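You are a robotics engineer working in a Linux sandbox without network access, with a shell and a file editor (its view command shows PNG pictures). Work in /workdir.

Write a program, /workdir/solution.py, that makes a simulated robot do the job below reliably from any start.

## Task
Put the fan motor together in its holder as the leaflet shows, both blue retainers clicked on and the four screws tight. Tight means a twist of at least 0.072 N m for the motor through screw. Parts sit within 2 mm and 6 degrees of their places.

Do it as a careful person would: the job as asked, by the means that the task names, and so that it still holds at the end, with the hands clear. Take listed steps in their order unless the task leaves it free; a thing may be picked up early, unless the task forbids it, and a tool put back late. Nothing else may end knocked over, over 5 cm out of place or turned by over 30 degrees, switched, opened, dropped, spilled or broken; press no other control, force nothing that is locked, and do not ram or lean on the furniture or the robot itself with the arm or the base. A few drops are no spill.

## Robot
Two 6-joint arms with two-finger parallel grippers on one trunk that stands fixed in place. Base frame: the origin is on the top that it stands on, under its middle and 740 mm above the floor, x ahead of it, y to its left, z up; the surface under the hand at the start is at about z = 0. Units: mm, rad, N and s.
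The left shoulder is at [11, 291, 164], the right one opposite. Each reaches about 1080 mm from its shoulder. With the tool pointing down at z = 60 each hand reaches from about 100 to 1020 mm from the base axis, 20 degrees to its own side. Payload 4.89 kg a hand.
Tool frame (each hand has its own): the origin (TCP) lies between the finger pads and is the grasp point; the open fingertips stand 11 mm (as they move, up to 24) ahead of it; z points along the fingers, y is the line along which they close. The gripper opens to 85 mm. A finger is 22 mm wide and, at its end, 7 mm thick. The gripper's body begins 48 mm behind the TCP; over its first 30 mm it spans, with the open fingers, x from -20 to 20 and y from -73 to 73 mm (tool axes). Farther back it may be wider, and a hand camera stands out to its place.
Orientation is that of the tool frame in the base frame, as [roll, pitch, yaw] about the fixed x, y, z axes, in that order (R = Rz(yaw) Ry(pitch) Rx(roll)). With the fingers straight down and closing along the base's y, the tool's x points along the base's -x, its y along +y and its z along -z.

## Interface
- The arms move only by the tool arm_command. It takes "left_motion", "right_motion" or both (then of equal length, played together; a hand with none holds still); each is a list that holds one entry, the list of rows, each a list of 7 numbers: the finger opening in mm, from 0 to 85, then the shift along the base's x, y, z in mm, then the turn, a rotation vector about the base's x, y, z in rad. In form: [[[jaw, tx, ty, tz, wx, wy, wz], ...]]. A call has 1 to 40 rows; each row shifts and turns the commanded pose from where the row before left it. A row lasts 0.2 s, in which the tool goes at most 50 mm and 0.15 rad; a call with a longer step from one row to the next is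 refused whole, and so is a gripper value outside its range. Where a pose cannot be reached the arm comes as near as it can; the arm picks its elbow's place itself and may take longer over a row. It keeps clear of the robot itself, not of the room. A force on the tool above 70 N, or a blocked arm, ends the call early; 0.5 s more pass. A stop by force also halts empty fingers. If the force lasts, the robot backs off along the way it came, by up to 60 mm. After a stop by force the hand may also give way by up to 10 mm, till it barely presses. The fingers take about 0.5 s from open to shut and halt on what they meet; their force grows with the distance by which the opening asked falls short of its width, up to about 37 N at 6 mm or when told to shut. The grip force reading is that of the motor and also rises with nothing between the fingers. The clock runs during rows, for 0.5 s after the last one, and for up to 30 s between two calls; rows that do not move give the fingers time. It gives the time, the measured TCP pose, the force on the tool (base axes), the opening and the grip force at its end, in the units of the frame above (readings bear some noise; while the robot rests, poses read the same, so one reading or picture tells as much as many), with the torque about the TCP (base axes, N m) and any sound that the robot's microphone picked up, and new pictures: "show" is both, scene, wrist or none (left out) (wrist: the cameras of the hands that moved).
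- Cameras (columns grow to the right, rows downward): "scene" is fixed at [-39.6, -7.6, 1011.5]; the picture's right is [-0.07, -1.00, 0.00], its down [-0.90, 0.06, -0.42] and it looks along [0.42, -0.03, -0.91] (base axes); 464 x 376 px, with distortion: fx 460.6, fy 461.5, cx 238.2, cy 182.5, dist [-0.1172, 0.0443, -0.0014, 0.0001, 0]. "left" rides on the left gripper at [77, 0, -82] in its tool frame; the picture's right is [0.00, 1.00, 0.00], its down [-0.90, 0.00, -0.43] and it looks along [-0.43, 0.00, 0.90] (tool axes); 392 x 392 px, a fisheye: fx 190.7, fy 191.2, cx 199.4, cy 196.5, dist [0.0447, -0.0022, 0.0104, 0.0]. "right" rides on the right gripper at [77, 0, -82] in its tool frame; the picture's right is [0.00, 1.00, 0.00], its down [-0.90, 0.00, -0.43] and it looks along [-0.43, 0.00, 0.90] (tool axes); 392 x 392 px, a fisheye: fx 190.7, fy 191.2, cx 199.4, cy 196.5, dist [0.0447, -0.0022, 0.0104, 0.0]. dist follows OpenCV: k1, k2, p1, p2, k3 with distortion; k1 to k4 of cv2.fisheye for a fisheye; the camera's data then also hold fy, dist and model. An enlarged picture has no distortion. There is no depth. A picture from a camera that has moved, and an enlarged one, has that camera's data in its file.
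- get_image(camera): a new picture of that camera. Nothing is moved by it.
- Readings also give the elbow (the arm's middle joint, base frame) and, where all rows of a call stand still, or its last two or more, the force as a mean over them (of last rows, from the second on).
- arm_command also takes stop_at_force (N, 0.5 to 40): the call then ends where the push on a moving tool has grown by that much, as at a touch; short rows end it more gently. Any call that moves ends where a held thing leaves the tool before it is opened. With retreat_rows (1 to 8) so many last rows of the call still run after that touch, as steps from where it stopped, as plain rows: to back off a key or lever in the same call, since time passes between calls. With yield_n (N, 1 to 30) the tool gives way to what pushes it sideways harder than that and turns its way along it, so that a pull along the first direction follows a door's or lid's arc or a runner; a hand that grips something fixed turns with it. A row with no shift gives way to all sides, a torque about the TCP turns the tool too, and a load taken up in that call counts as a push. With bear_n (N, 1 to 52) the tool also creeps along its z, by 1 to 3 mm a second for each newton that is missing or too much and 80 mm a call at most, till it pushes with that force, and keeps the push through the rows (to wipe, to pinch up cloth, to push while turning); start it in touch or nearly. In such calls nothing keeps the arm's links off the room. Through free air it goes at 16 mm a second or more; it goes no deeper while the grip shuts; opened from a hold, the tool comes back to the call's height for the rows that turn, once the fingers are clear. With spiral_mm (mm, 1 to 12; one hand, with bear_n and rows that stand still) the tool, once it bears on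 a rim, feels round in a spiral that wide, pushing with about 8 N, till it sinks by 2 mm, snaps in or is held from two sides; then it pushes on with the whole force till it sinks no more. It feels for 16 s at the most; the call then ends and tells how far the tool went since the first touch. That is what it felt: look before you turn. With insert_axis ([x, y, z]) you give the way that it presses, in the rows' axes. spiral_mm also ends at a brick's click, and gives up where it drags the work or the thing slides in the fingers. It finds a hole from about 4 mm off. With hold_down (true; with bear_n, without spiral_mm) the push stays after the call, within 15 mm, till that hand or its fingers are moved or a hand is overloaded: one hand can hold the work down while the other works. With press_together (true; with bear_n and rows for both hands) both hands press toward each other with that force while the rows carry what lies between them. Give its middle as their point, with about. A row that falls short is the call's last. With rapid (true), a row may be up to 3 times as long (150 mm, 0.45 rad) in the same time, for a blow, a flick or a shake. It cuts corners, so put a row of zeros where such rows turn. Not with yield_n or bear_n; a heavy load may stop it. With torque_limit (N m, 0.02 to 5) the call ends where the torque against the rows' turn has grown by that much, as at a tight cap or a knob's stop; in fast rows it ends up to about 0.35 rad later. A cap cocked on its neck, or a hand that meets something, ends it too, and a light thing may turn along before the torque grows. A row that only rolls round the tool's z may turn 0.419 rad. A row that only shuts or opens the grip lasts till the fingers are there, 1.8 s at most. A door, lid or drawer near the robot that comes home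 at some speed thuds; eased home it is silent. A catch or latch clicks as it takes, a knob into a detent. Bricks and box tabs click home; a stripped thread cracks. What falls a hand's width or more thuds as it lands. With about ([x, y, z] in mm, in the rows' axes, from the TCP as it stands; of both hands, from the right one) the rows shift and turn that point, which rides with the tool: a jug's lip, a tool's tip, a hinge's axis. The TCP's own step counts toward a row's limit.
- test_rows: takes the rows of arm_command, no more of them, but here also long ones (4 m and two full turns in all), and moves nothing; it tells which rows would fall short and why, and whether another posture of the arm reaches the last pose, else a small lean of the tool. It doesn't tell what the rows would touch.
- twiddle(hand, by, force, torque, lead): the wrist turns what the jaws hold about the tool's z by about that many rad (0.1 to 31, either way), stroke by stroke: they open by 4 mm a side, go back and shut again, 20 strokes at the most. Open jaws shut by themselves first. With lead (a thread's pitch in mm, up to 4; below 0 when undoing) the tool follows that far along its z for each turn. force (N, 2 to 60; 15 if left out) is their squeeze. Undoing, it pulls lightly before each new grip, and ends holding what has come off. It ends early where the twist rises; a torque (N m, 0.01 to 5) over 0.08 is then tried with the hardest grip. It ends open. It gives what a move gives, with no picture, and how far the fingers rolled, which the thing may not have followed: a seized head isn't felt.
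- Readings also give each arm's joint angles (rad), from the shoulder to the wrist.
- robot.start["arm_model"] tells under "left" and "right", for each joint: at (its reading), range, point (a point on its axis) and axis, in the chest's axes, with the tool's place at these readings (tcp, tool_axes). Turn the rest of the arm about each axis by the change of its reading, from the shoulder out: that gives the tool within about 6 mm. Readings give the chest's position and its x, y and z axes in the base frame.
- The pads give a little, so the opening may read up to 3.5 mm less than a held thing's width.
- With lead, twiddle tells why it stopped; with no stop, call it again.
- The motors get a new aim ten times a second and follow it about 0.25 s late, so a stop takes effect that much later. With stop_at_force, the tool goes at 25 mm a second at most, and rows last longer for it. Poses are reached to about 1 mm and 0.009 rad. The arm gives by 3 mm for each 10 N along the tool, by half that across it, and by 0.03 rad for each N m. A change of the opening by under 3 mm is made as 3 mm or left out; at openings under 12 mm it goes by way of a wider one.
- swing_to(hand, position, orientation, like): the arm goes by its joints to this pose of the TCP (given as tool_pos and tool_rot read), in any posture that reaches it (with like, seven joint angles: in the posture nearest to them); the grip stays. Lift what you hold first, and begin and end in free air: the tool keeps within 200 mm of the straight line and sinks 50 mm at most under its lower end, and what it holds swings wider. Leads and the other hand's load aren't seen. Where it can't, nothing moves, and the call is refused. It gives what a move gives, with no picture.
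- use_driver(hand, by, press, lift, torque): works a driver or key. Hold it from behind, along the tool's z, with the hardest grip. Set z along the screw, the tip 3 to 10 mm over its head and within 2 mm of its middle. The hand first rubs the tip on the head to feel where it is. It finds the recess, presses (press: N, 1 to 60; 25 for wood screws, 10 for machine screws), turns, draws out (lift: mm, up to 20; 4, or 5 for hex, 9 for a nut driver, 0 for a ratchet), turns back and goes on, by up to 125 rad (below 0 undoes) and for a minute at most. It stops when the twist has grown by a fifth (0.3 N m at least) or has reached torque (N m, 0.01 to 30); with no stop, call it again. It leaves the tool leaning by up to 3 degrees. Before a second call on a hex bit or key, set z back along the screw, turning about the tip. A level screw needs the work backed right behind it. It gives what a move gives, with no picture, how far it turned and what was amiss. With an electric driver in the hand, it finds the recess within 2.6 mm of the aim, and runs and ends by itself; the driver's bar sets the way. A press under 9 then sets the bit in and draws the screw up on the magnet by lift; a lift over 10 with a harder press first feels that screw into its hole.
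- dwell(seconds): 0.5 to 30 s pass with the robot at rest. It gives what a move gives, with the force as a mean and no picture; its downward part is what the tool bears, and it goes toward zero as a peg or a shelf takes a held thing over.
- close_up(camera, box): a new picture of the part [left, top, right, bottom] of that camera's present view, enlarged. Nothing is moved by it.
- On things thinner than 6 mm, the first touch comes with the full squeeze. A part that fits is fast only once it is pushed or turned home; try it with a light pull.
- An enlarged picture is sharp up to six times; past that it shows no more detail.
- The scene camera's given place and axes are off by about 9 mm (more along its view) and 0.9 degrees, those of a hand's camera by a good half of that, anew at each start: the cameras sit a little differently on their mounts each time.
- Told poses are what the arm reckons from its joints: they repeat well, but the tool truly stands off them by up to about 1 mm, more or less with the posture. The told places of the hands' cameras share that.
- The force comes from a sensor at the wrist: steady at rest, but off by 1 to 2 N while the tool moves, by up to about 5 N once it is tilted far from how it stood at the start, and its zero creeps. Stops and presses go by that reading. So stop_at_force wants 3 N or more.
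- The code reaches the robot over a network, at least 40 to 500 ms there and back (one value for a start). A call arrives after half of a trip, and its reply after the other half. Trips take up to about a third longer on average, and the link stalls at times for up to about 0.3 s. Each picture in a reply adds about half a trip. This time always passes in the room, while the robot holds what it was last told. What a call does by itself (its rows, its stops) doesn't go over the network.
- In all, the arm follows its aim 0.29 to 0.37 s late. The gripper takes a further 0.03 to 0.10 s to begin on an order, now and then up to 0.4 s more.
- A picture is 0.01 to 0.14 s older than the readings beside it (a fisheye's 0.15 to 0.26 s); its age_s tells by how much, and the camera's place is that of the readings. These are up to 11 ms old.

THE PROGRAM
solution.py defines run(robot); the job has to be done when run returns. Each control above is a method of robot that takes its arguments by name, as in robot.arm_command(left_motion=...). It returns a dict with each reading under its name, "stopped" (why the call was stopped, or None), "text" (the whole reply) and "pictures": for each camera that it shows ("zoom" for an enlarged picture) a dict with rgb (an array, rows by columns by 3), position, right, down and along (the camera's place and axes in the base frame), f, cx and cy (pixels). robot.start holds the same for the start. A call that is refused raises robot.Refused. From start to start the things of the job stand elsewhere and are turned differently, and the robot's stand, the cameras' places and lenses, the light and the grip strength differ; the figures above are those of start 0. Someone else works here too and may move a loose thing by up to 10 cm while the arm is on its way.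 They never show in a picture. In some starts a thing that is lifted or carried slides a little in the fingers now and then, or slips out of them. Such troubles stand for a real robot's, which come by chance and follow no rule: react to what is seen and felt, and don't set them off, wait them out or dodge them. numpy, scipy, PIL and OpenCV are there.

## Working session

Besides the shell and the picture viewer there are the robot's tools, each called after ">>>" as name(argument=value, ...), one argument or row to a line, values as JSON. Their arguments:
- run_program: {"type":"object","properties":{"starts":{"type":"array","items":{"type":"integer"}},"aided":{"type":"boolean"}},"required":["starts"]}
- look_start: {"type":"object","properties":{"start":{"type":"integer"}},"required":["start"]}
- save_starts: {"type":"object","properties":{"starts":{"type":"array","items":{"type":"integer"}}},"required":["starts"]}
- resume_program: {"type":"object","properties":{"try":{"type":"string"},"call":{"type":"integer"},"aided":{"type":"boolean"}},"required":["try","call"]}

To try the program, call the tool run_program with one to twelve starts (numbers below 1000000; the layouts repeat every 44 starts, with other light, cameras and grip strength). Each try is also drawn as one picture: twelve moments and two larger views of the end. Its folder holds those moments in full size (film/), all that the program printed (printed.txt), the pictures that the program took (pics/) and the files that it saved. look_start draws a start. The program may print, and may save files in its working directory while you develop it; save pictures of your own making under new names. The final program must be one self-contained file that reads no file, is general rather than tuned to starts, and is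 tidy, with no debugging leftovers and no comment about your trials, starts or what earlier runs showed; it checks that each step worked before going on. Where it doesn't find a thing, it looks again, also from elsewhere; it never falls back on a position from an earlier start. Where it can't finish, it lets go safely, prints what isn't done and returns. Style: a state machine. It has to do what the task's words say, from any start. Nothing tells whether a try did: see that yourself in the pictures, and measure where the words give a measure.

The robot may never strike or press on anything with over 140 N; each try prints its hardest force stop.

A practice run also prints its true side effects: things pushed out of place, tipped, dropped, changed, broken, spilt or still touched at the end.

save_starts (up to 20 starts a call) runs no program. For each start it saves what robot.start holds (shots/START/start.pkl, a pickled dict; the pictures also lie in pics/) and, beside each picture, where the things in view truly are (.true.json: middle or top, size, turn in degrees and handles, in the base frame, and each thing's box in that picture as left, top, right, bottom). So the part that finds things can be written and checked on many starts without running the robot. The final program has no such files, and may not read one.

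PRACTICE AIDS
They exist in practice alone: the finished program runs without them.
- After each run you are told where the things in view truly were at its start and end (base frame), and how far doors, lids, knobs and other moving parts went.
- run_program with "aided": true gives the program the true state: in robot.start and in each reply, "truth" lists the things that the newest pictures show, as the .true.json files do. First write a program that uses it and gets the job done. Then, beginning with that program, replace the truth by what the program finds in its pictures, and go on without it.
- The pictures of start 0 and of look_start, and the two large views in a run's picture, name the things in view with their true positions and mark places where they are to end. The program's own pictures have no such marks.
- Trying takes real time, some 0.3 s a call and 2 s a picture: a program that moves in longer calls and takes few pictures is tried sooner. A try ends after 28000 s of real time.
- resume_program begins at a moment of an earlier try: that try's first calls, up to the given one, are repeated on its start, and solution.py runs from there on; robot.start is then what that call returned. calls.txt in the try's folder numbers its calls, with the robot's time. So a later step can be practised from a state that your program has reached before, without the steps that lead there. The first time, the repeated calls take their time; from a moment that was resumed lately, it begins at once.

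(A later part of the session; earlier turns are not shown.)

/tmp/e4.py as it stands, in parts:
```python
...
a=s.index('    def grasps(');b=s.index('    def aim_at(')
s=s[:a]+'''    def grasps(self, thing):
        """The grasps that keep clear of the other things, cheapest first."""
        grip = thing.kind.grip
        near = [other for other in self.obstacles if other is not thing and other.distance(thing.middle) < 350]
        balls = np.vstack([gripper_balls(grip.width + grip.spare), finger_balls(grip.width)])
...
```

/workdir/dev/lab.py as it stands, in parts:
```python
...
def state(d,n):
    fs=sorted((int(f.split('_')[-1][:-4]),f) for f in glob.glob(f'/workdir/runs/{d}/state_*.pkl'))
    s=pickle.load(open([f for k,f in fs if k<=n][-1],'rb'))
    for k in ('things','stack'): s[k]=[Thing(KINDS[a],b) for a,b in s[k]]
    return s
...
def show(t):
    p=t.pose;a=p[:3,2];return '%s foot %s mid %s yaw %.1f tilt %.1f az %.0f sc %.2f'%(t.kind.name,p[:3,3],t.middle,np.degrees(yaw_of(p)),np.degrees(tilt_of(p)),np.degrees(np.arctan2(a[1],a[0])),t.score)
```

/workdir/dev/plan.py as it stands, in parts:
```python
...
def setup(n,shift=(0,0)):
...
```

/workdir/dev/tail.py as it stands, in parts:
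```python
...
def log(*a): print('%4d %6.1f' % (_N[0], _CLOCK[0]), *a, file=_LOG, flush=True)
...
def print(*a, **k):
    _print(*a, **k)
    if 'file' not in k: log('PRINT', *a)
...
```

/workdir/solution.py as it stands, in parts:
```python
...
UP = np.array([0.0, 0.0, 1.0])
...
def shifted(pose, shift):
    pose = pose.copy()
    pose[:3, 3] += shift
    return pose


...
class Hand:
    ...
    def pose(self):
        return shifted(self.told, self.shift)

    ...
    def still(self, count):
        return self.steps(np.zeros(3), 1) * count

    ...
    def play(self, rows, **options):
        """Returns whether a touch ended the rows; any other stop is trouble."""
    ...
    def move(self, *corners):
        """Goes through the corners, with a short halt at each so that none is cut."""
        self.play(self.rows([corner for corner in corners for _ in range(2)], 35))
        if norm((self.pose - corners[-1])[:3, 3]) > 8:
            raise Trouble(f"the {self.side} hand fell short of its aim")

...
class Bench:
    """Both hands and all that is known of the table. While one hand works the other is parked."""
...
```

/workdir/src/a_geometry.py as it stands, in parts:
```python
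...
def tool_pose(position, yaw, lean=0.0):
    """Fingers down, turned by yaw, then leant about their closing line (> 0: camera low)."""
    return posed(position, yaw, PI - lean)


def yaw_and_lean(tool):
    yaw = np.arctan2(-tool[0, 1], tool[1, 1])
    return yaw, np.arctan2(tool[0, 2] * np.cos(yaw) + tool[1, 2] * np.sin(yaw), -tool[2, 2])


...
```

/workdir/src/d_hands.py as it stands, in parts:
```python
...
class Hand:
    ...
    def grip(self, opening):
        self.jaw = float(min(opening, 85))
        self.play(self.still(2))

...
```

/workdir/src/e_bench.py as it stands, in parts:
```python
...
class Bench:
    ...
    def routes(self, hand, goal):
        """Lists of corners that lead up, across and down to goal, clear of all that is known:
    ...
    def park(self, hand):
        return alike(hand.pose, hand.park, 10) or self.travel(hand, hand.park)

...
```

```bash
cd /workdir && n=$(grep "111 N" runs/025_start44/log.txt | head -1 | awk '{print $1}'); W=170 ./lg 025_start44 $((n-9)) $((n+1)) a; echo; W=200 ./lg 025_start44 $((n+2)) $((n+60)) | head -24; grep -c "seek" runs/025_start*/log.txt; grep " seek " runs/025_start*/log.txt | awk '$1!="" && $2<140' | head -0
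```

```text
 310  526.1    . arm r 8  [320.7 -25.2 108.2] [-179.    0.] F [-0.2 -0.1 -0.6] w 11.6 g 0.1   
 313  535.3    . arm r 40  [320.5 -25.1 107.8] [-83.  -0.] F [ 0.1 -0.9 -0.3] w 11.6 g 0.1   
 314  536.8    . arm r 4  [320.4 -25.1 107.8] [-90.  -0.] F [-0.2 -0.2 -0.2] w 11.6 g 0.0   
 315  536.8   measure retainer 0.73 tint [-0.01 -0.01 -0.03]
 315  536.8 sighted retainer foot [320.41 -25.17  44.85] mid [320.4  -25.08  50.35] yaw 0.1 tilt 1.0 sc 0.73 miss [ 0.01 -0.04 -1.15] | TRUE [320.0, -25.0, 51.0] yaw -115
 315  536.8 == STATE FIND 4 washer cpu 107
 315  536.8 == STATE PICK 4 washer cpu 107
 317  549.5    . arm r 27  [ 449.7 -260.5  560.5] [-0.  0.] F [-0.2 -0.2 -0.7] w 11.6 g 0.0   
 319  554.8    . arm l 30  [276.2 -25.   93.9] [-69.  -3.] F [ 0.9  0.3 -0.1] w 19.7 g 0.2 the force on the tool passed its limit at 111 N (the readings are from after th
 319  554.8 PRINT pick: the left hand was stopped: stopped in row 24 (left hand): the force on the tool passed its limit at 111 N (the readings are from after the stop); 
 319  554.8 == STATE RECOVER 4 washer cpu 113
 319  554.8 == STATE FIND 4 washer cpu 113
 319  554.8 == STATE PICK 4 washer cpu 113

 321  562.8 grasp left [ 182.53 -192.04   24.95] [-120.    0.] held [ 0.    0.   24.95] 
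 322  562.8   measure washer 0.88 tint [ 1.16  0.17 -0.77]
 322  562.8 examined washer foot [ 183.66 -193.24    0.  ] mid [ 183.66 -193.24    2.  ] yaw 0.0 tilt 0.0 sc 0.89 | TRUE [183.0, -193.0, 2.0] yaw -98.0 tilt 0 z [0.0, 4.0] d=[ 0.66 -0.24  0.  ]
 324  566.4 grasp left [ 183.66 -193.24   24.95] [-120.    0.] held [ 0.    0.   24.95] 
 330  577.6 load left in tool [ 0.8   0.35 25.3 ] washer foot [ 184.09 -193.22   59.7 ] mid [ 184.1  -193.21   61.7 ] yaw -119.9 tilt 0.4 sc 0.86 | TRUE [183.0, -193.0, 61.0] yaw -98.0 tilt 0 z [59.0,
 330  577.6 == STATE PLACE 4 washer cpu 118
 333  581.6 load left in tool [ 0.96  0.31 25.29] washer foot [320.52 -24.98  77.82] mid [320.53 -25.    79.82] yaw -90.1 tilt 0.4 sc 0.80 | TRUE [320.0, -25.0, 80.0] yaw -68.0 tilt 1 z [78.0, 82.0] d
 337  587.7 lowered foot [320.54 -25.26  52.31] home [320.4  -25.04  54.5 ]
 339  590.6 == STATE CONFIRM 4 washer cpu 118
 345  598.3   measure washer 0.06 tint [ 0.19  0.1  -0.2 ]
 345  598.3 sighted washer foot [321.71 -23.85  54.97] mid [321.7  -23.85  56.97] yaw 0.1 tilt 0.1 sc 0.06 miss [1.31 1.19 0.47] | TRUE [321.0, -25.0, 41.0] yaw -74.0 tilt 0 z [39.0, 43.0] d=[ 0.7   1
 353  612.2   locate washer ['0.70 t0 a0 [321. -24.  42.]', '0.67 t0 a0 [321. -24.  42.]', '0.64 t15 a161 [321. -24.  42.]']
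 353  612.2 seek washer [320.17 -24.6   30.  ] -> None | TRUE [321.0, -25.0, 41.0] yaw -74.0 tilt 0 z [39.0, 43.0] d=[ -0.83   0.4  -11.  ]
 353  612.2 PRINT confirm: the washer does not sit in its place
 353  612.2 == STATE RECOVER 4 washer cpu 126
 353  612.2 == STATE FIND 4 washer cpu 126
runs/025_start44/log.txt:34
runs/025_start45/log.txt:2
runs/025_start47/log.txt:3
runs/025_start50/log.txt:0
runs/025_start52/log.txt:9
runs/025_start54/log.txt:3
runs/025_start55/log.txt:24
runs/025_start57/log.txt:3
runs/025_start59/log.txt:3
runs/025_start9/log.txt:4
```

```bash
cd /workdir && grep -n "^ *31[89]\b" runs/025_start44/calls.txt | cut -c1-1800; cat > /tmp/q.py <<'E'
exec(open('/workdir/dev/plan.py').read().split("if __name__")[0])
f,job,b=setup(0,np.zeros(2))
s=state('025_start44',316);b.things=s['things'];b.stack=s['stack'];print([show(t) for t in b.stack])
for h in b.hands.values(): b.park(h)
h=b.hands[1];h.jaw=23.;h.grip(23)
for r in b.routes(h,tool_pose([182.5,-192,85],np.radians(-120))): print([(c[:3,3].round().tolist(),round(np.degrees(yaw_and_lean(c)[0]))) for c in r])
E
python /tmp/q.py
```

```text
318:318 549.5 s test_rows
319:319 554.8 s arm_command
['rear end shield foot [320.4  -25.04  29.54] mid [320.37 -25.03  46.54] yaw 0.1 tilt 0.1 az 147 sc 1.00', 'bush foot [320.94 -24.93  39.8 ] mid [320.94 -24.91  45.8 ] yaw 0.1 tilt 0.2 az 83 sc 1.00', 'felt ring foot [320.33 -25.19  40.01] mid [320.32 -25.19  45.01] yaw 0.1 tilt 0.1 az 140 sc 1.00', 'retainer foot [320.41 -25.17  44.85] mid [320.4  -25.08  50.35] yaw 0.1 tilt 1.0 az 94 sc 1.00']
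[([450.0, 260.0, 560.0], 0), ([316.0, 34.0, 105.0], -60), ([182.0, -192.0, 105.0], -120), ([182.0, -192.0, 85.0], -120)]
[([450.0, 260.0, 560.0], 0), ([406.0, 34.0, 105.0], -60), ([182.0, -192.0, 105.0], -120), ([182.0, -192.0, 85.0], -120)]
[([450.0, 260.0, 560.0], 0), ([496.0, 34.0, 105.0], -60), ([182.0, -192.0, 105.0], -120), ([182.0, -192.0, 85.0], -120)]
[([450.0, 260.0, 560.0], 0), ([340.0, 100.0, 105.0], 0), ([340.0, 100.0, 105.0], -120), ([182.0, -192.0, 105.0], -120), ([182.0, -192.0, 85.0], -120)]
```

```bash
cd /workdir && grep " arm l " runs/025_start44/log.txt | awk '$1<319' | tail -2 | cut -c1-150; cat > dev/x_dip.py <<'E'

def run(robot):
    b=Bench(robot);L,R=b.hands[1],b.hands[-1]
    L.jaw=23.0;b.park(R)
    via,over=tool_pose([316,34,205],np.radians(-60)),tool_pose([182,-192,205],np.radians(-120))
    for n in (16,18,19,20,21,23):
        L.move(L.park)
        rows=L.rows([c for c in (L.pose,via,over) for _ in range(2)],35)[:n]
        aim=L.pose[:3,3]+np.sum(rows,0)[1:4]
        L.play(rows);a=L.pose[:3,3]-aim
        L.play(L.still(3));print(n,aim.round(),a.round(1),(L.pose[:3,3]-aim).round(1))
    for z in (105,90,80,70):
        L.move(shifted(L.pose,60*UP),L.park)
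        try: L.move(L.pose,shifted(via,(z-205)*UP),shifted(over,(z-205)*UP));print(z,'free')
        except Trouble as e: print(z,e,L.pose[:3,3]);break
E
cat src/[a-z]_*.py dev/x_dip.py > solution.py
```

```text
 179  317.2    . arm l 24  [320.9 -23.9 114.8] [75.  0.] F [ 0.9  0.6 -0.2] w 85.3 g 0.1   
 182  323.7    . arm l 26  [449.3 260.2 560. ] [0. 0.] F [ 0.7  0.1 -0.2] w 85.3 g 0.1   
```

>>> run_program(
  starts=[44],
  aided=true,
)

```text
start 44: the program ran to its end; ended at 110 s after 28 calls; force stops 0; side effects: none; picture: runs/026_start44/film.png
truly, at the start (base frame, mm): rear end shield middle [160.0, -6.0, 17.0], turned 100.0 degrees; wound stator middle [262.0, 200.0, 21.0], turned 173.0 degrees; front end shield middle [437.0, 93.0, 18.0], turned 31.0 degrees; motor rotor middle [378.0, 213.0, 78.0], turned 143.0 degrees; black spacer sleeve middle [234.0, -220.0, 5.0], turned 45.0 degrees; oil felt ring middle [229.0, -64.0, 5.0], turned -110.0 degrees; bronze bush middle [165.0, -142.0, 6.0], turned -128.0 degrees; red thrust washer middle [183.0, -193.0, 2.0], turned -98.0 degrees; oil felt ring middle [267.0, 92.0, 5.0], turned 158.0 degrees; bronze bush middle [448.0, -21.0, 6.0], turned 33.0 degrees; red thrust washer middle [315.0, -348.0, 2.0], turned -104.0 degrees; blue bearing retainer middle [156.0, -300.0, 5.0], turned 89.0 degrees; blue bearing retainer middle [382.0, -116.0, 5.0], turned -115.0 degrees; motor through screw middle [410.0, -190.0, 30.0], turned -90.0 degrees; motor through screw middle [410.0, -220.0, 30.0], turned -90.0 degrees; motor through screw middle [410.0, -250.0, 30.0], turned -90.0 degrees
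truly, at the end (base frame, mm): rear end shield middle [160.0, -6.0, 17.0], turned 100.0 degrees; wound stator middle [262.0, 200.0, 21.0], turned 173.0 degrees; front end shield middle [437.0, 93.0, 18.0], turned 31.0 degrees; motor rotor middle [378.0, 213.0, 78.0], turned 143.0 degrees; black spacer sleeve middle [234.0, -220.0, 5.0], turned 45.0 degrees; oil felt ring middle [229.0, -64.0, 5.0], turned -110.0 degrees; bronze bush middle [165.0, -142.0, 6.0], turned -128.0 degrees; red thrust washer middle [183.0, -193.0, 2.0], turned -98.0 degrees; oil felt ring middle [267.0, 92.0, 5.0], turned 158.0 degrees; bronze bush middle [448.0, -21.0, 6.0], turned 33.0 degrees; red thrust washer middle [315.0, -348.0, 2.0], turned -104.0 degrees; blue bearing retainer middle [156.0, -300.0, 5.0], turned 89.0 degrees; blue bearing retainer middle [382.0, -116.0, 5.0], turned -115.0 degrees; motor through screw middle [410.0, -190.0, 30.0], turned -90.0 degrees; motor through screw middle [410.0, -220.0, 30.0], turned -90.0 degrees; motor through screw middle [410.0, -250.0, 30.0], turned -90.0 degrees
16 [316.  34. 205.] [0.  0.1 0.3] [0.  0.2 0.4]
18 [286. -16. 205.] [-0.4 -0.3  0.5] [-0.2  0.   0.9]
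19 [271. -41. 205.] [-0.3 -0.8 -0.9] [-0.  -0.5 -0.6]
20 [256. -66. 205.] [-0.4  0.1 -1.3] [-0.1  0.5 -1.2]
21 [242. -92. 205.] [-1.1 -0.6 -0.4] [-0.7 -0.4 -0.2]
23 [ 212. -142.  205.] [-0.8 -0.1  0. ] [-0.3 -0.2 -0.1]
105 free
90 free
80 free
70 free
```

```bash
cd /workdir && f() { n=$(grep "$2" runs/$1/log.txt | head -1 | awk '{print $1}'); echo "# $1"; W=${5:-150} ./lg $1 $((n-$3)) $((n+$4)) a | grep -v "STATE\|measure\|nominal" | sed 's/    \. arm//; s/  */ /g'; }; f 025_start55 "slipped" 8 0; f 025_start59 "slipped" 6 0; f 025_start47 "slipped" 5 0;  f 025_start9 "70 N" 11 0;  f 025_start52 "did not meet" 5 0
```

```text
# 025_start55
 953 1488.5 r 34 [282.1 408.4 83.7] [-38. 0.] F [ 0.1 -0.1 0.6] w 38.1 g 0.1 
 953 1488.5 grasp right [283.38 408.59 50.29] [-37.45 0. ] held [ 0. 0. 50.29] 
 954 1488.5 examined front end shield foot [283.29 409.27 0. ] mid [283.29 409.27 17.5 ] yaw 52.4 tilt 0.0 sc 0.82 | TRUE [283.0, 409.0, 18.0] yaw
 956 1491.6 r 8 [283.2 409.3 83.6] [-38. -0.] F [ 0. -0.3 0.6] w 38.1 g 0.1 
 956 1491.6 grasp right [283.29 409.27 50.29] [-37.63 0. ] held [ 0. 0. 50.29] 
 957 1493.1 r 4 {'stop_at_force': 5} [283.4 409.3 64.7] [-38. -0.] F [0.2 0. 0.6] w 38.1 g 0.1 
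 958 1495.9 r 10 {'stop_at_force': 4} [283.3 409.6 51.1] [-38. -0.] F [-0.5 -0.1 0.5] w 38.1 g 0.1 
 959 1497.2 r 2 [283.3 409.6 51.2] [-38. 0.] F [-0.1 0. 0.9] w 28.8 g 45.2 
 960 1498.8 r 5 [283.6 409.4 83.2] [-38. 0.] F [-0.3 0.1 0.1] w 0.0 g 36.4 the held thing left the tool 
 960 1498.8 PRINT pick: the front end shield slipped out of the right hand
# 025_start59
 413 716.9 examined front end shield foot [ 70.6 104.15 0. ] mid [ 70.6 104.15 17.5 ] yaw 70.8 tilt 0.0 sc 0.76 | TRUE [71.0, 104.0, 18.0] yaw 
 415 720.9 l 8 [ 81.3 100.9 84.7] [-19. -45.] F [ 1.2 0.6 -2.2] w 38.2 g 0.1 
 415 720.9 grasp left [ 80.81 100.59 50.69] [-19.23 -45. ] held [-28.2 0. 43.49] INDIRECT
 416 722.4 l 4 {'stop_at_force': 5} [ 81.6 100.1 65. ] [-19. -45.] F [ 1.4 0.8 -1.9] w 38.2 g 0.2 
 417 725.2 l 10 {'stop_at_force': 4} [ 81.6 100. 50.6] [-19. -45.] F [ 1. 0.9 -1.9] w 38.2 g 0.2 
 418 726.5 l 2 [81.6 99.9 50.7] [-19. -45.] F [ 1.4 0.7 -1.4] w 28.8 g 38.0 
 419 727.9 l 5 [ 81.6 100.1 84.4] [-19. -45.] F [ 1.2 0.5 -1.9] w 0.0 g 30.1 the held thing left the tool 
 419 727.9 PRINT pick: the front end shield slipped out of the left hand
# 025_start47
 135 252.4 r 5 [222.1 310.6 83.4] [90. 0.] F [ 0.4 0.1 -1. ] w 28.8 g 39.1 
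 136 252.4 load right in tool [-0.38 0.11 50.24] front end shield foot [222.17 311.23 33.17] mid [222.1 311.14 50.67] yaw 90.0 tilt 0.4 sc 0.79 |
 138 255.9 r 10 [240.1 180. 104.9] [90. -0.] F [ 0.3 0.1 -1. ] w 28.8 g 38.7 
 139 258.6 r 10 {'stop_at_force': 5} [240.2 180.2 65.1] [90. -0.] F [ 0.2 0. -0.8] w 28.8 g 38.6 
 140 259.8 r 14 {'stop_at_force': 4} [240.4 180.7 59.3] [90. -0.] F [-0.2 -1. 2.2] w 0.0 g 29.2 the held thing left the tool 
 140 259.8 PRINT put_aside: the front end shield slipped out of the right hand
# 025_start9
 211 357.9 l 8 [319.7 -25. 109. ] [-0. -0.] F [ 0.2 -1.1 0.8] w 38.3 g 0.1 
 214 362.9 l 20 [319.6 -25.1 108.9] [90. 0.] F [0.1 0. 0.5] w 38.3 g 0.1 
 215 362.9 sighted retainer foot [319.01 -24.46 46.43] mid [319.05 -24.43 51.93] yaw -0.3 tilt 0.5 sc 0.80 miss [-0.39 0.12 0.43] | TRUE [319.0, 
 216 364.2 l 2 [319.6 -25.1 108.8] [90. 0.] F [ 0.1 -0.2 1.1] w 12.4 g 0.0 
 217 366.1 l 6 {'stop_at_force': 5} [320.1 -24.1 85.6] [90. 0.] F [ 0.2 -0.8 1.1] w 12.4 g 0.0 
 218 367.1 l 2 [319.7 -24.8 84.4] [90. 0.] F [ 0.1 -0.7 1.3] w 12.4 g 0.1 
 219 369.0 l 6 {'stop_at_force': 5} [318.9 -24.9 81.2] [90. 0.] F [ 0.2 -0.7 2.4] w 12.4 g 0.0 TOUCH 
 220 370.9 l 6 {'bear_n': 15} [319.2 -25.4 80.9] [90. 0.] F [-0.3 1.3 14.4] w 12.4 g 0.2 
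 221 372.7 l 6 {'bear_n': 25} [319.5 -25.7 80.6] [90. 0.] F [-1.8 3.5 24.4] w 12.8 g 1.2 
 222 374.1 l 6 {'bear_n': 35} [319.3 -25.5 80. ] [90. -0.] F [ 1.1 -0.2 2.8] w 12.1 g 0.0 the force on the tool passed its limit at 70 N (
 222 374.1 PRINT click: the left hand was stopped: stopped in row 4 (left hand): the force on the tool passed its limit at 70 N (the readings are fro
# 025_start52
 292 573.1 r 2 [321.3 -25. 108.4] [-90. 0.] F [-0.7 0.3 -0.3] w 11.5 g 0.1 
 293 574.6 r 2 [320.2 -24.5 108.2] [-90. 0.] F [-1.1 -0.1 -0.8] w 11.5 g 0.0 
 294 576.0 r 2 [321.2 -25.2 108.2] [-90. 0.] F [-1. 0. -0.8] w 11.5 g 0.1 
 295 577.5 r 2 [320.5 -24.5 109.2] [-90. 0.] F [-1.2 -0.3 -0.6] w 11.5 g 0.1 
 296 579.9 r 6 {'stop_at_force': 5} [320.3 -25.1 85. ] [-90. 0.] F [-0.7 0.4 -0.3] w 11.5 g 0.1 
 297 582.3 r 6 {'stop_at_force': 5} [320.3 -25.1 81.3] [-90. -0.] F [-0.5 0.9 4.2] w 11.5 g 0.8 
 297 582.3 PRINT click: the fingers did not meet the retainer
```

```bash
cd /workdir && cat > dev/f.sh <<'E'
#!/bin/sh
# f.sh RUN PATTERN before after [width] [nth]
cd /workdir
n=$(grep "$2" runs/$1/log.txt | sed -n "${6:-1}p" | awk '{print $1}'); echo "# $1"
W=400 ./lg $1 $((n-$3)) $((n+$4)) a | grep -v "STATE\|measure\|nominal" | sed "s/    \. arm//; s/  */ /g; s/{'stop_at_force': \(.\)}/s\1/; s/^ *\([0-9]*\) [0-9.]* /\1 /; s/ foot \[[^]]*\] mid / /" | cut -c1-${5:-150}
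E
chmod +x dev/f.sh; dev/f.sh 025_start50 "not where" 24 0 170; dev/f.sh 025_start57 "did not close" 12 0 170
```

```text
# 025_start50
667 r 7 [ 181.4 -463.4 84.3] [-30. -45.] F [ 0.8 1. -1.2] w 29.0 g 44.8 
668 load right in tool [-7.62 0.15 27.17] retainer [ 169.47 -456.27 65.24] yaw -30.2 tilt 0.2 sc 0.55 | TRUE [169.0, -456.0, 65.0] yaw 117.0 tilt 0 z [59.0, 70.0] d=[ 0.4
670 r 25 [ 269.3 -190.4 79.3] [ 45. -45.] F [-2.2 2.1 2.9] w 29.0 g 44.2 
671 r 10 s5 [ 269.7 -190.4 64.1] [ 45. -45.] F [-2.7 2.2 2.9] w 29.0 g 44.7 TOUCH 
672 r 2 [ 269.8 -190.5 64.1] [ 45. -45.] F [-2.6 2. 2.6] w 39.3 g 0.1 
673 r 3 [ 269.4 -190.5 94. ] [ 45. -45.] F [-2.4 2.4 2.2] w 39.3 g 0.0 
675 r 14 [ 260.1 -199.9 83.6] [45. -0.] F [0.6 0.3 0.1] w 39.3 g 0.2 
675 grasp right [ 260. -200. 26.73] [45. 0.] held [ 0. 0. 26.73] 
678 r 9 [ 210.4 -150.9 83.7] [45. -0.] F [1.1 0.3 0.2] w 39.3 g 0.1 
679 locate retainer ['0.50 t25 a-133 [ 265. -187. 1.]', '0.44 t0 a0 [ 265. -188. 6.]', '0.41 t0 a0 [ 265. -188. 6.]']
679 examined retainer [ 264.56 -187.05 1.24] yaw -137.4 tilt 24.9 sc 1.00 | TRUE [263.0, -189.0, 5.0] yaw -136.0 tilt 180 z [0.0, 11.0] d=[ 1.56 1.95 -3.76]
681 r 25 [ 450.4 -259.3 560.2] [0. 0.] F [-0.2 0.7 0.2] w 39.3 g 0.2 
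683 l 29 [ 260.7 -192.5 85.9] [62. 24.] F [-0.6 0.4 0.8] w 39.3 g 0.1 
683 grasp left [ 261.85 -191.31 26.54] [62.44 24.14] held [ 5.76 0. 30.67] 
684 examined retainer [ 264.81 -186.95 1.23] yaw -137.2 tilt 24.9 sc 1.00 | TRUE [263.0, -189.0, 5.0] yaw -136.0 tilt 180 z [0.0, 11.0] d=[ 1.81 2.05 -3.77]
686 l 8 [ 261.7 -191.8 86. ] [63. 24.] F [-0.7 0.9 1. ] w 39.3 g 0.1 
686 grasp left [ 262.11 -191.23 26.54] [62.65 24.18] held [ 5.77 0. 30.67] 
687 l 10 s5 [ 261.7 -191.8 38.9] [63. 24.] F [0. 1.2 0.8] w 39.3 g 0.0 
688 l 19 s4 [ 261.6 -191.7 25.2] [63. 24.] F [-0.8 1.7 3.6] w 39.3 g 0.1 
689 l 2 [ 261.6 -192.5 25.9] [62. 24.] F [-0.7 1. 5.7] w 30.0 g 45.1 
690 l 8 [ 261.7 -191.2 84.4] [63. 24.] F [-0.6 0.8 0.3] w 30.0 g 44.8 
691 load left in tool [ 3.84 -0.09 30.41] retainer [ 265.18 -184.84 60.1 ] yaw 62.5 tilt 24.2 sc 0.23 | TRUE [264.0, -188.0, 64.0] yaw -136.0 tilt 180 z [58.0, 69.0] d=[ 
691 PRINT pick: the retainer is not where the fingers took it
# 025_start57
461 r 20 [220.3 -25.4 209.7] [180. 0.] F [1.7 0.6 0.1] w 21.3 g 0.0 
462 sighted rotor [219.74 -25.2 86.43] yaw 0.0 tilt 0.2 sc 0.68 miss [-0.34 0.81 0.43] | TRUE [219.0, -25.0, 86.0] yaw -168.0 tilt 0 z [8.0, 164.0] d=[ 0.74 -0.2 0.43]
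464 r 25 [ 107. -247.1 87.3] [ 90. -30.] F [ 1.3 1. -0.1] w 24.0 g 0.1 
464 grasp right [ 106.92 -247.7 26.8 ] [ 90. -30.] held [-9.58 0. 25.42] INDIRECT
465 examined washer [ 106.37 -254.2 2. ] yaw 0.0 tilt 0.0 sc 0.81 | TRUE [107.0, -254.0, 2.0] yaw -122.0 tilt 0 z [0.0, 4.0] d=[-0.63 -0.2 0. ]
467 r 8 [ 106.2 -249.1 86.2] [ 90. -30.] F [ 1.5 1. -0.5] w 24.0 g 0.1 
467 grasp right [ 106.37 -249.79 26.8 ] [ 90. -30.] held [-9.58 0. 25.42] INDIRECT
468 r 10 s5 [ 106.5 -250.6 36.5] [ 90. -30.] F [1.4 1.2 0. ] w 24.0 g 0.1 
469 r 2 [ 106.5 -250.4 36.5] [ 90. -30.] F [1.5 1.2 0. ] w 24.0 g 0.1 
470 r 16 s4 [ 106.5 -250.1 26.5] [ 90. -30.] F [1.9 1.1 0.6] w 24.0 g 0.1 TOUCH 
471 r 2 [ 106.6 -249.9 27.3] [ 90. -30.] F [2.1 1.7 0.1] w 24.0 g 0.0 
472 r 2 [ 106.7 -249.7 28.3] [ 90. -30.] F [2.3 2.6 2.8] w 12.9 g 1.2 
472 PRINT pick: the fingers did not close on the washer
```

```bash
cd /workdir && dev/f.sh 025_start57 "met something at the rotor" 7 0 170; dev/f.sh 025_start45 "did not close" 8 4 160;  dev/f.sh 025_start55 "does not go into" 75 0 150 | awk 'NR<14 || NR%12==0'; W=190 ./lg 025_start55 0 900 | grep -i "rotor" | grep -v STATE | sed 's/  */ /g; s/ foot \[[^]]*\] mid / /' | cut -c1-170 | awk 'NR<8 || /PRINT|found|examined/' | head -20
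```

```text
# 025_start57
319 l 9 [369.8 43.3 85.8] [ 32. -29.] F [-0.9 0.6 -0.4] w 24.0 g 0.1 
320 locate rotor ['0.61 t90 a32 [374. -36. 17.]', '0.57 t90 a32 [374. -36. 17.]', '0.47 t94 a31 [374. -37. 16.]']
320 examined rotor [374.28 -35.91 17.15] yaw -68.0 tilt 90.0 sc 0.51 | TRUE [374.0, -35.0, 17.0] yaw -58.0 tilt 90 z [-1.0, 36.0] d=[ 0.28 -0.91 0.15]
322 l 8 [406.5 -14.7 86.6] [ 32. -30.] F [-1.1 0.7 -0.5] w 24.0 g 0.0 
322 grasp left [407.09 -15.24 33.56] [ 32.22 -30.01] held [92.93 0. 72.6 ] 
323 l 8 s5 [407.2 -15.5 51.5] [ 32. -30.] F [-1.1 0.5 0.1] w 24.0 g 0.1 
324 l 12 s4 [406.8 -15.5 49.1] [ 32. -30.] F [-2.1 0.8 0.6] w 24.0 g 0.1 TOUCH 
324 PRINT pick: the fingers met something at the rotor
# 025_start45
120 sighted rear end shield [270.46 -25.04 47.18] yaw 0.1 tilt 0.3 sc 0.71 miss [ 0.52 -0.34 0.18] | TRUE [270.0, -25.0, 47.0] yaw 0.0 tilt 0 z [30.0, 64.0] d=[
122 r 10 [136.4 -62.2 84.4] [-180. -0.] F [ 0. -0.2 0.4] w 23.1 g 0.0 
122 grasp right [136.61 -62.32 30.78] [180. 0.] held [ 0. 0. 30.78] 
123 examined bush [135.78 -60.88 6. ] yaw 0.0 tilt 0.0 sc 0.85 | TRUE [136.0, -61.0, 6.0] yaw 146.0 tilt 0 z [0.0, 12.0] d=[-0.22 0.12 0. ]
125 r 8 [135.7 -61.3 84.6] [-180. -0.] F [ 0. -0.3 0.4] w 23.1 g 0.0 
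125 grasp right [135.78 -60.88 30.78] [180. 0.] held [ 0. 0. 30.78] 
126 r 9 s5 [136. -61.1 42.5] [-180. 0.] F [ 0.5 -0.2 0.2] w 23.1 g 0.0 
127 r 8 s4 [136.1 -60.9 30.4] [-180. 0.] F [ 0.3 -0.4 0.1] w 23.1 g 0.0 
128 r 2 [136.1 -60.9 30.5] [-180. 0.] F [ 0.2 -0.3 0.4] w 0.0 g 38.2 
128 PRINT pick: the fingers did not close on the bush
129 r 2 [136.1 -60.9 30.4] [-180. 0.] F [ 0.5 -0.3 0.4] w 8.2 g 0.2 
130 r 5 [135.5 -61.2 84. ] [-180. 0.] F [ 0.1 -0.2 -0.3] w 8.2 g 0.1 
132 r 8 [135.9 -59.8 84. ] [180. -0.] F [ 0.1 -0.2 0.1] w 22.8 g 0.0 
132 grasp right [135.78 -60.88 30.78] [180. 0.] held [ 0. 0. 30.78] 
# 025_start55
219 r 6 s5 [320.4 76.2 63.5] [90. 0.] F [0.1 0. 0.2] w 28.8 g 44.7 TOUCH 
220 r 2 [320.7 76.3 65.9] [90. 0.] F [-1.9 0.2 -2. ] w 28.8 g 44.5 
221 r 2 [320.6 76.3 65.7] [90. 0.] F [-0.2 -0.2 -0.8] w 28.8 g 44.8 
222 r 2 [319.2 76.1 66.2] [90. 0.] F [ 0. 0.3 -1. ] w 28.8 g 44.6 
223 r 2 [320.3 77. 65.8] [90. 0.] F [ 0. -0.1 -0.9] w 28.8 g 45.2 
224 r 2 [320.3 77. 65.8] [90. 0.] F [-0.3 -0.1 -1. ] w 28.8 g 45.2 
225 r 2 [320.3 77. 65.8] [90. 0.] F [-0.4 -0.4 -1. ] w 28.8 g 45.3 
226 r 6 s5 [320.3 76. 63.5] [90. 0.] F [ 0.3 -0.3 0.2] w 28.8 g 44.8 TOUCH 
227 r 2 [320.2 76. 65.8] [90. 0.] F [ 0.2 -0.1 -0.9] w 28.8 g 44.8 
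228 r 2 [319.2 77. 66. ] [90. 0.] F [ 0.8 -0.2 -0.7] w 28.8 g 44.7 
229 r 2 [319. 77. 66.4] [90. 0.] F [ 3.1 0.2 -1.6] w 28.8 g 44.9 
230 r 2 [319.1 76.2 66.4] [90. 0.] F [ 3.8 1.3 -0.7] w 28.8 g 44.5 
241 r 2 [318.7 75.3 66. ] [90. 0.] F [ 2.9 -1. -0.4] w 28.8 g 44.7 
253 r 6 s5 [321.4 76.6 65.1] [90. 0.] F [-4.1 0.1 0.8] w 28.8 g 44.5 TOUCH 
265 r 2 [318.5 77.1 66.8] [90. 1.] F [ 1. -0.4 -0.6] w 28.8 g 44.6 
277 r 2 [319.2 73.5 67.6] [90. 1.] F [ 0.1 0.3 -0.7] w 28.8 g 45.0 
289 r 2 [320.5 74.2 64.7] [90. 0.] F [-5.3 1.1 -1.6] w 28.8 g 44.2 
 63 95.4 found rotor stand [404.67 320.18 20. ] yaw 0.1 tilt 0.0 sc 0.98
 71 121.6 locate rotor ['0.57 t90 a78 [416. 116. 17.]', '0.55 t90 a78 [416. 116. 17.]', '0.49 t93 a78 [416. 115. 16.]']
 71 121.6 seek rotor [417.69 113.75 16.96] -> rotor [416.39 116.07 16.5 ] yaw -95.9 tilt 90.1 sc 0.57 | TRUE [417.0, 116.0, 17.0] yaw 168.0 tilt 90 z [0.0
 71 121.6 found rotor [416.39 116.07 16.5 ] yaw -95.9 tilt 90.1 sc 0.57
 607 898.0 measure rotor 0.19 tint [ 0.02 0. -0.02]
 610 901.0 locate rotor ['0.26 t88 a67 [408. 101. 6.]', '0.25 t89 a67 [407. 105. 9.]', '0.24 t96 a67 [409. 103. 6.]']
 610 901.0 PRINT pick: the rotor is no longer where it was seen
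 800 1216.7 PRINT find: no rotor is to be seen
 836 1262.7 found rotor [428.57 182.52 16.52] yaw 79.9 tilt 89.4 sc 0.59
 842 1272.9 examined rotor [428.12 181.87 18.03] yaw 76.6 tilt 88.8 sc 0.59 | TRUE [429.0, 182.0, 17.0] yaw 168.0 tilt 90 z [0.0, 35.0] d=[-0.88 -0.13 1.03]
```

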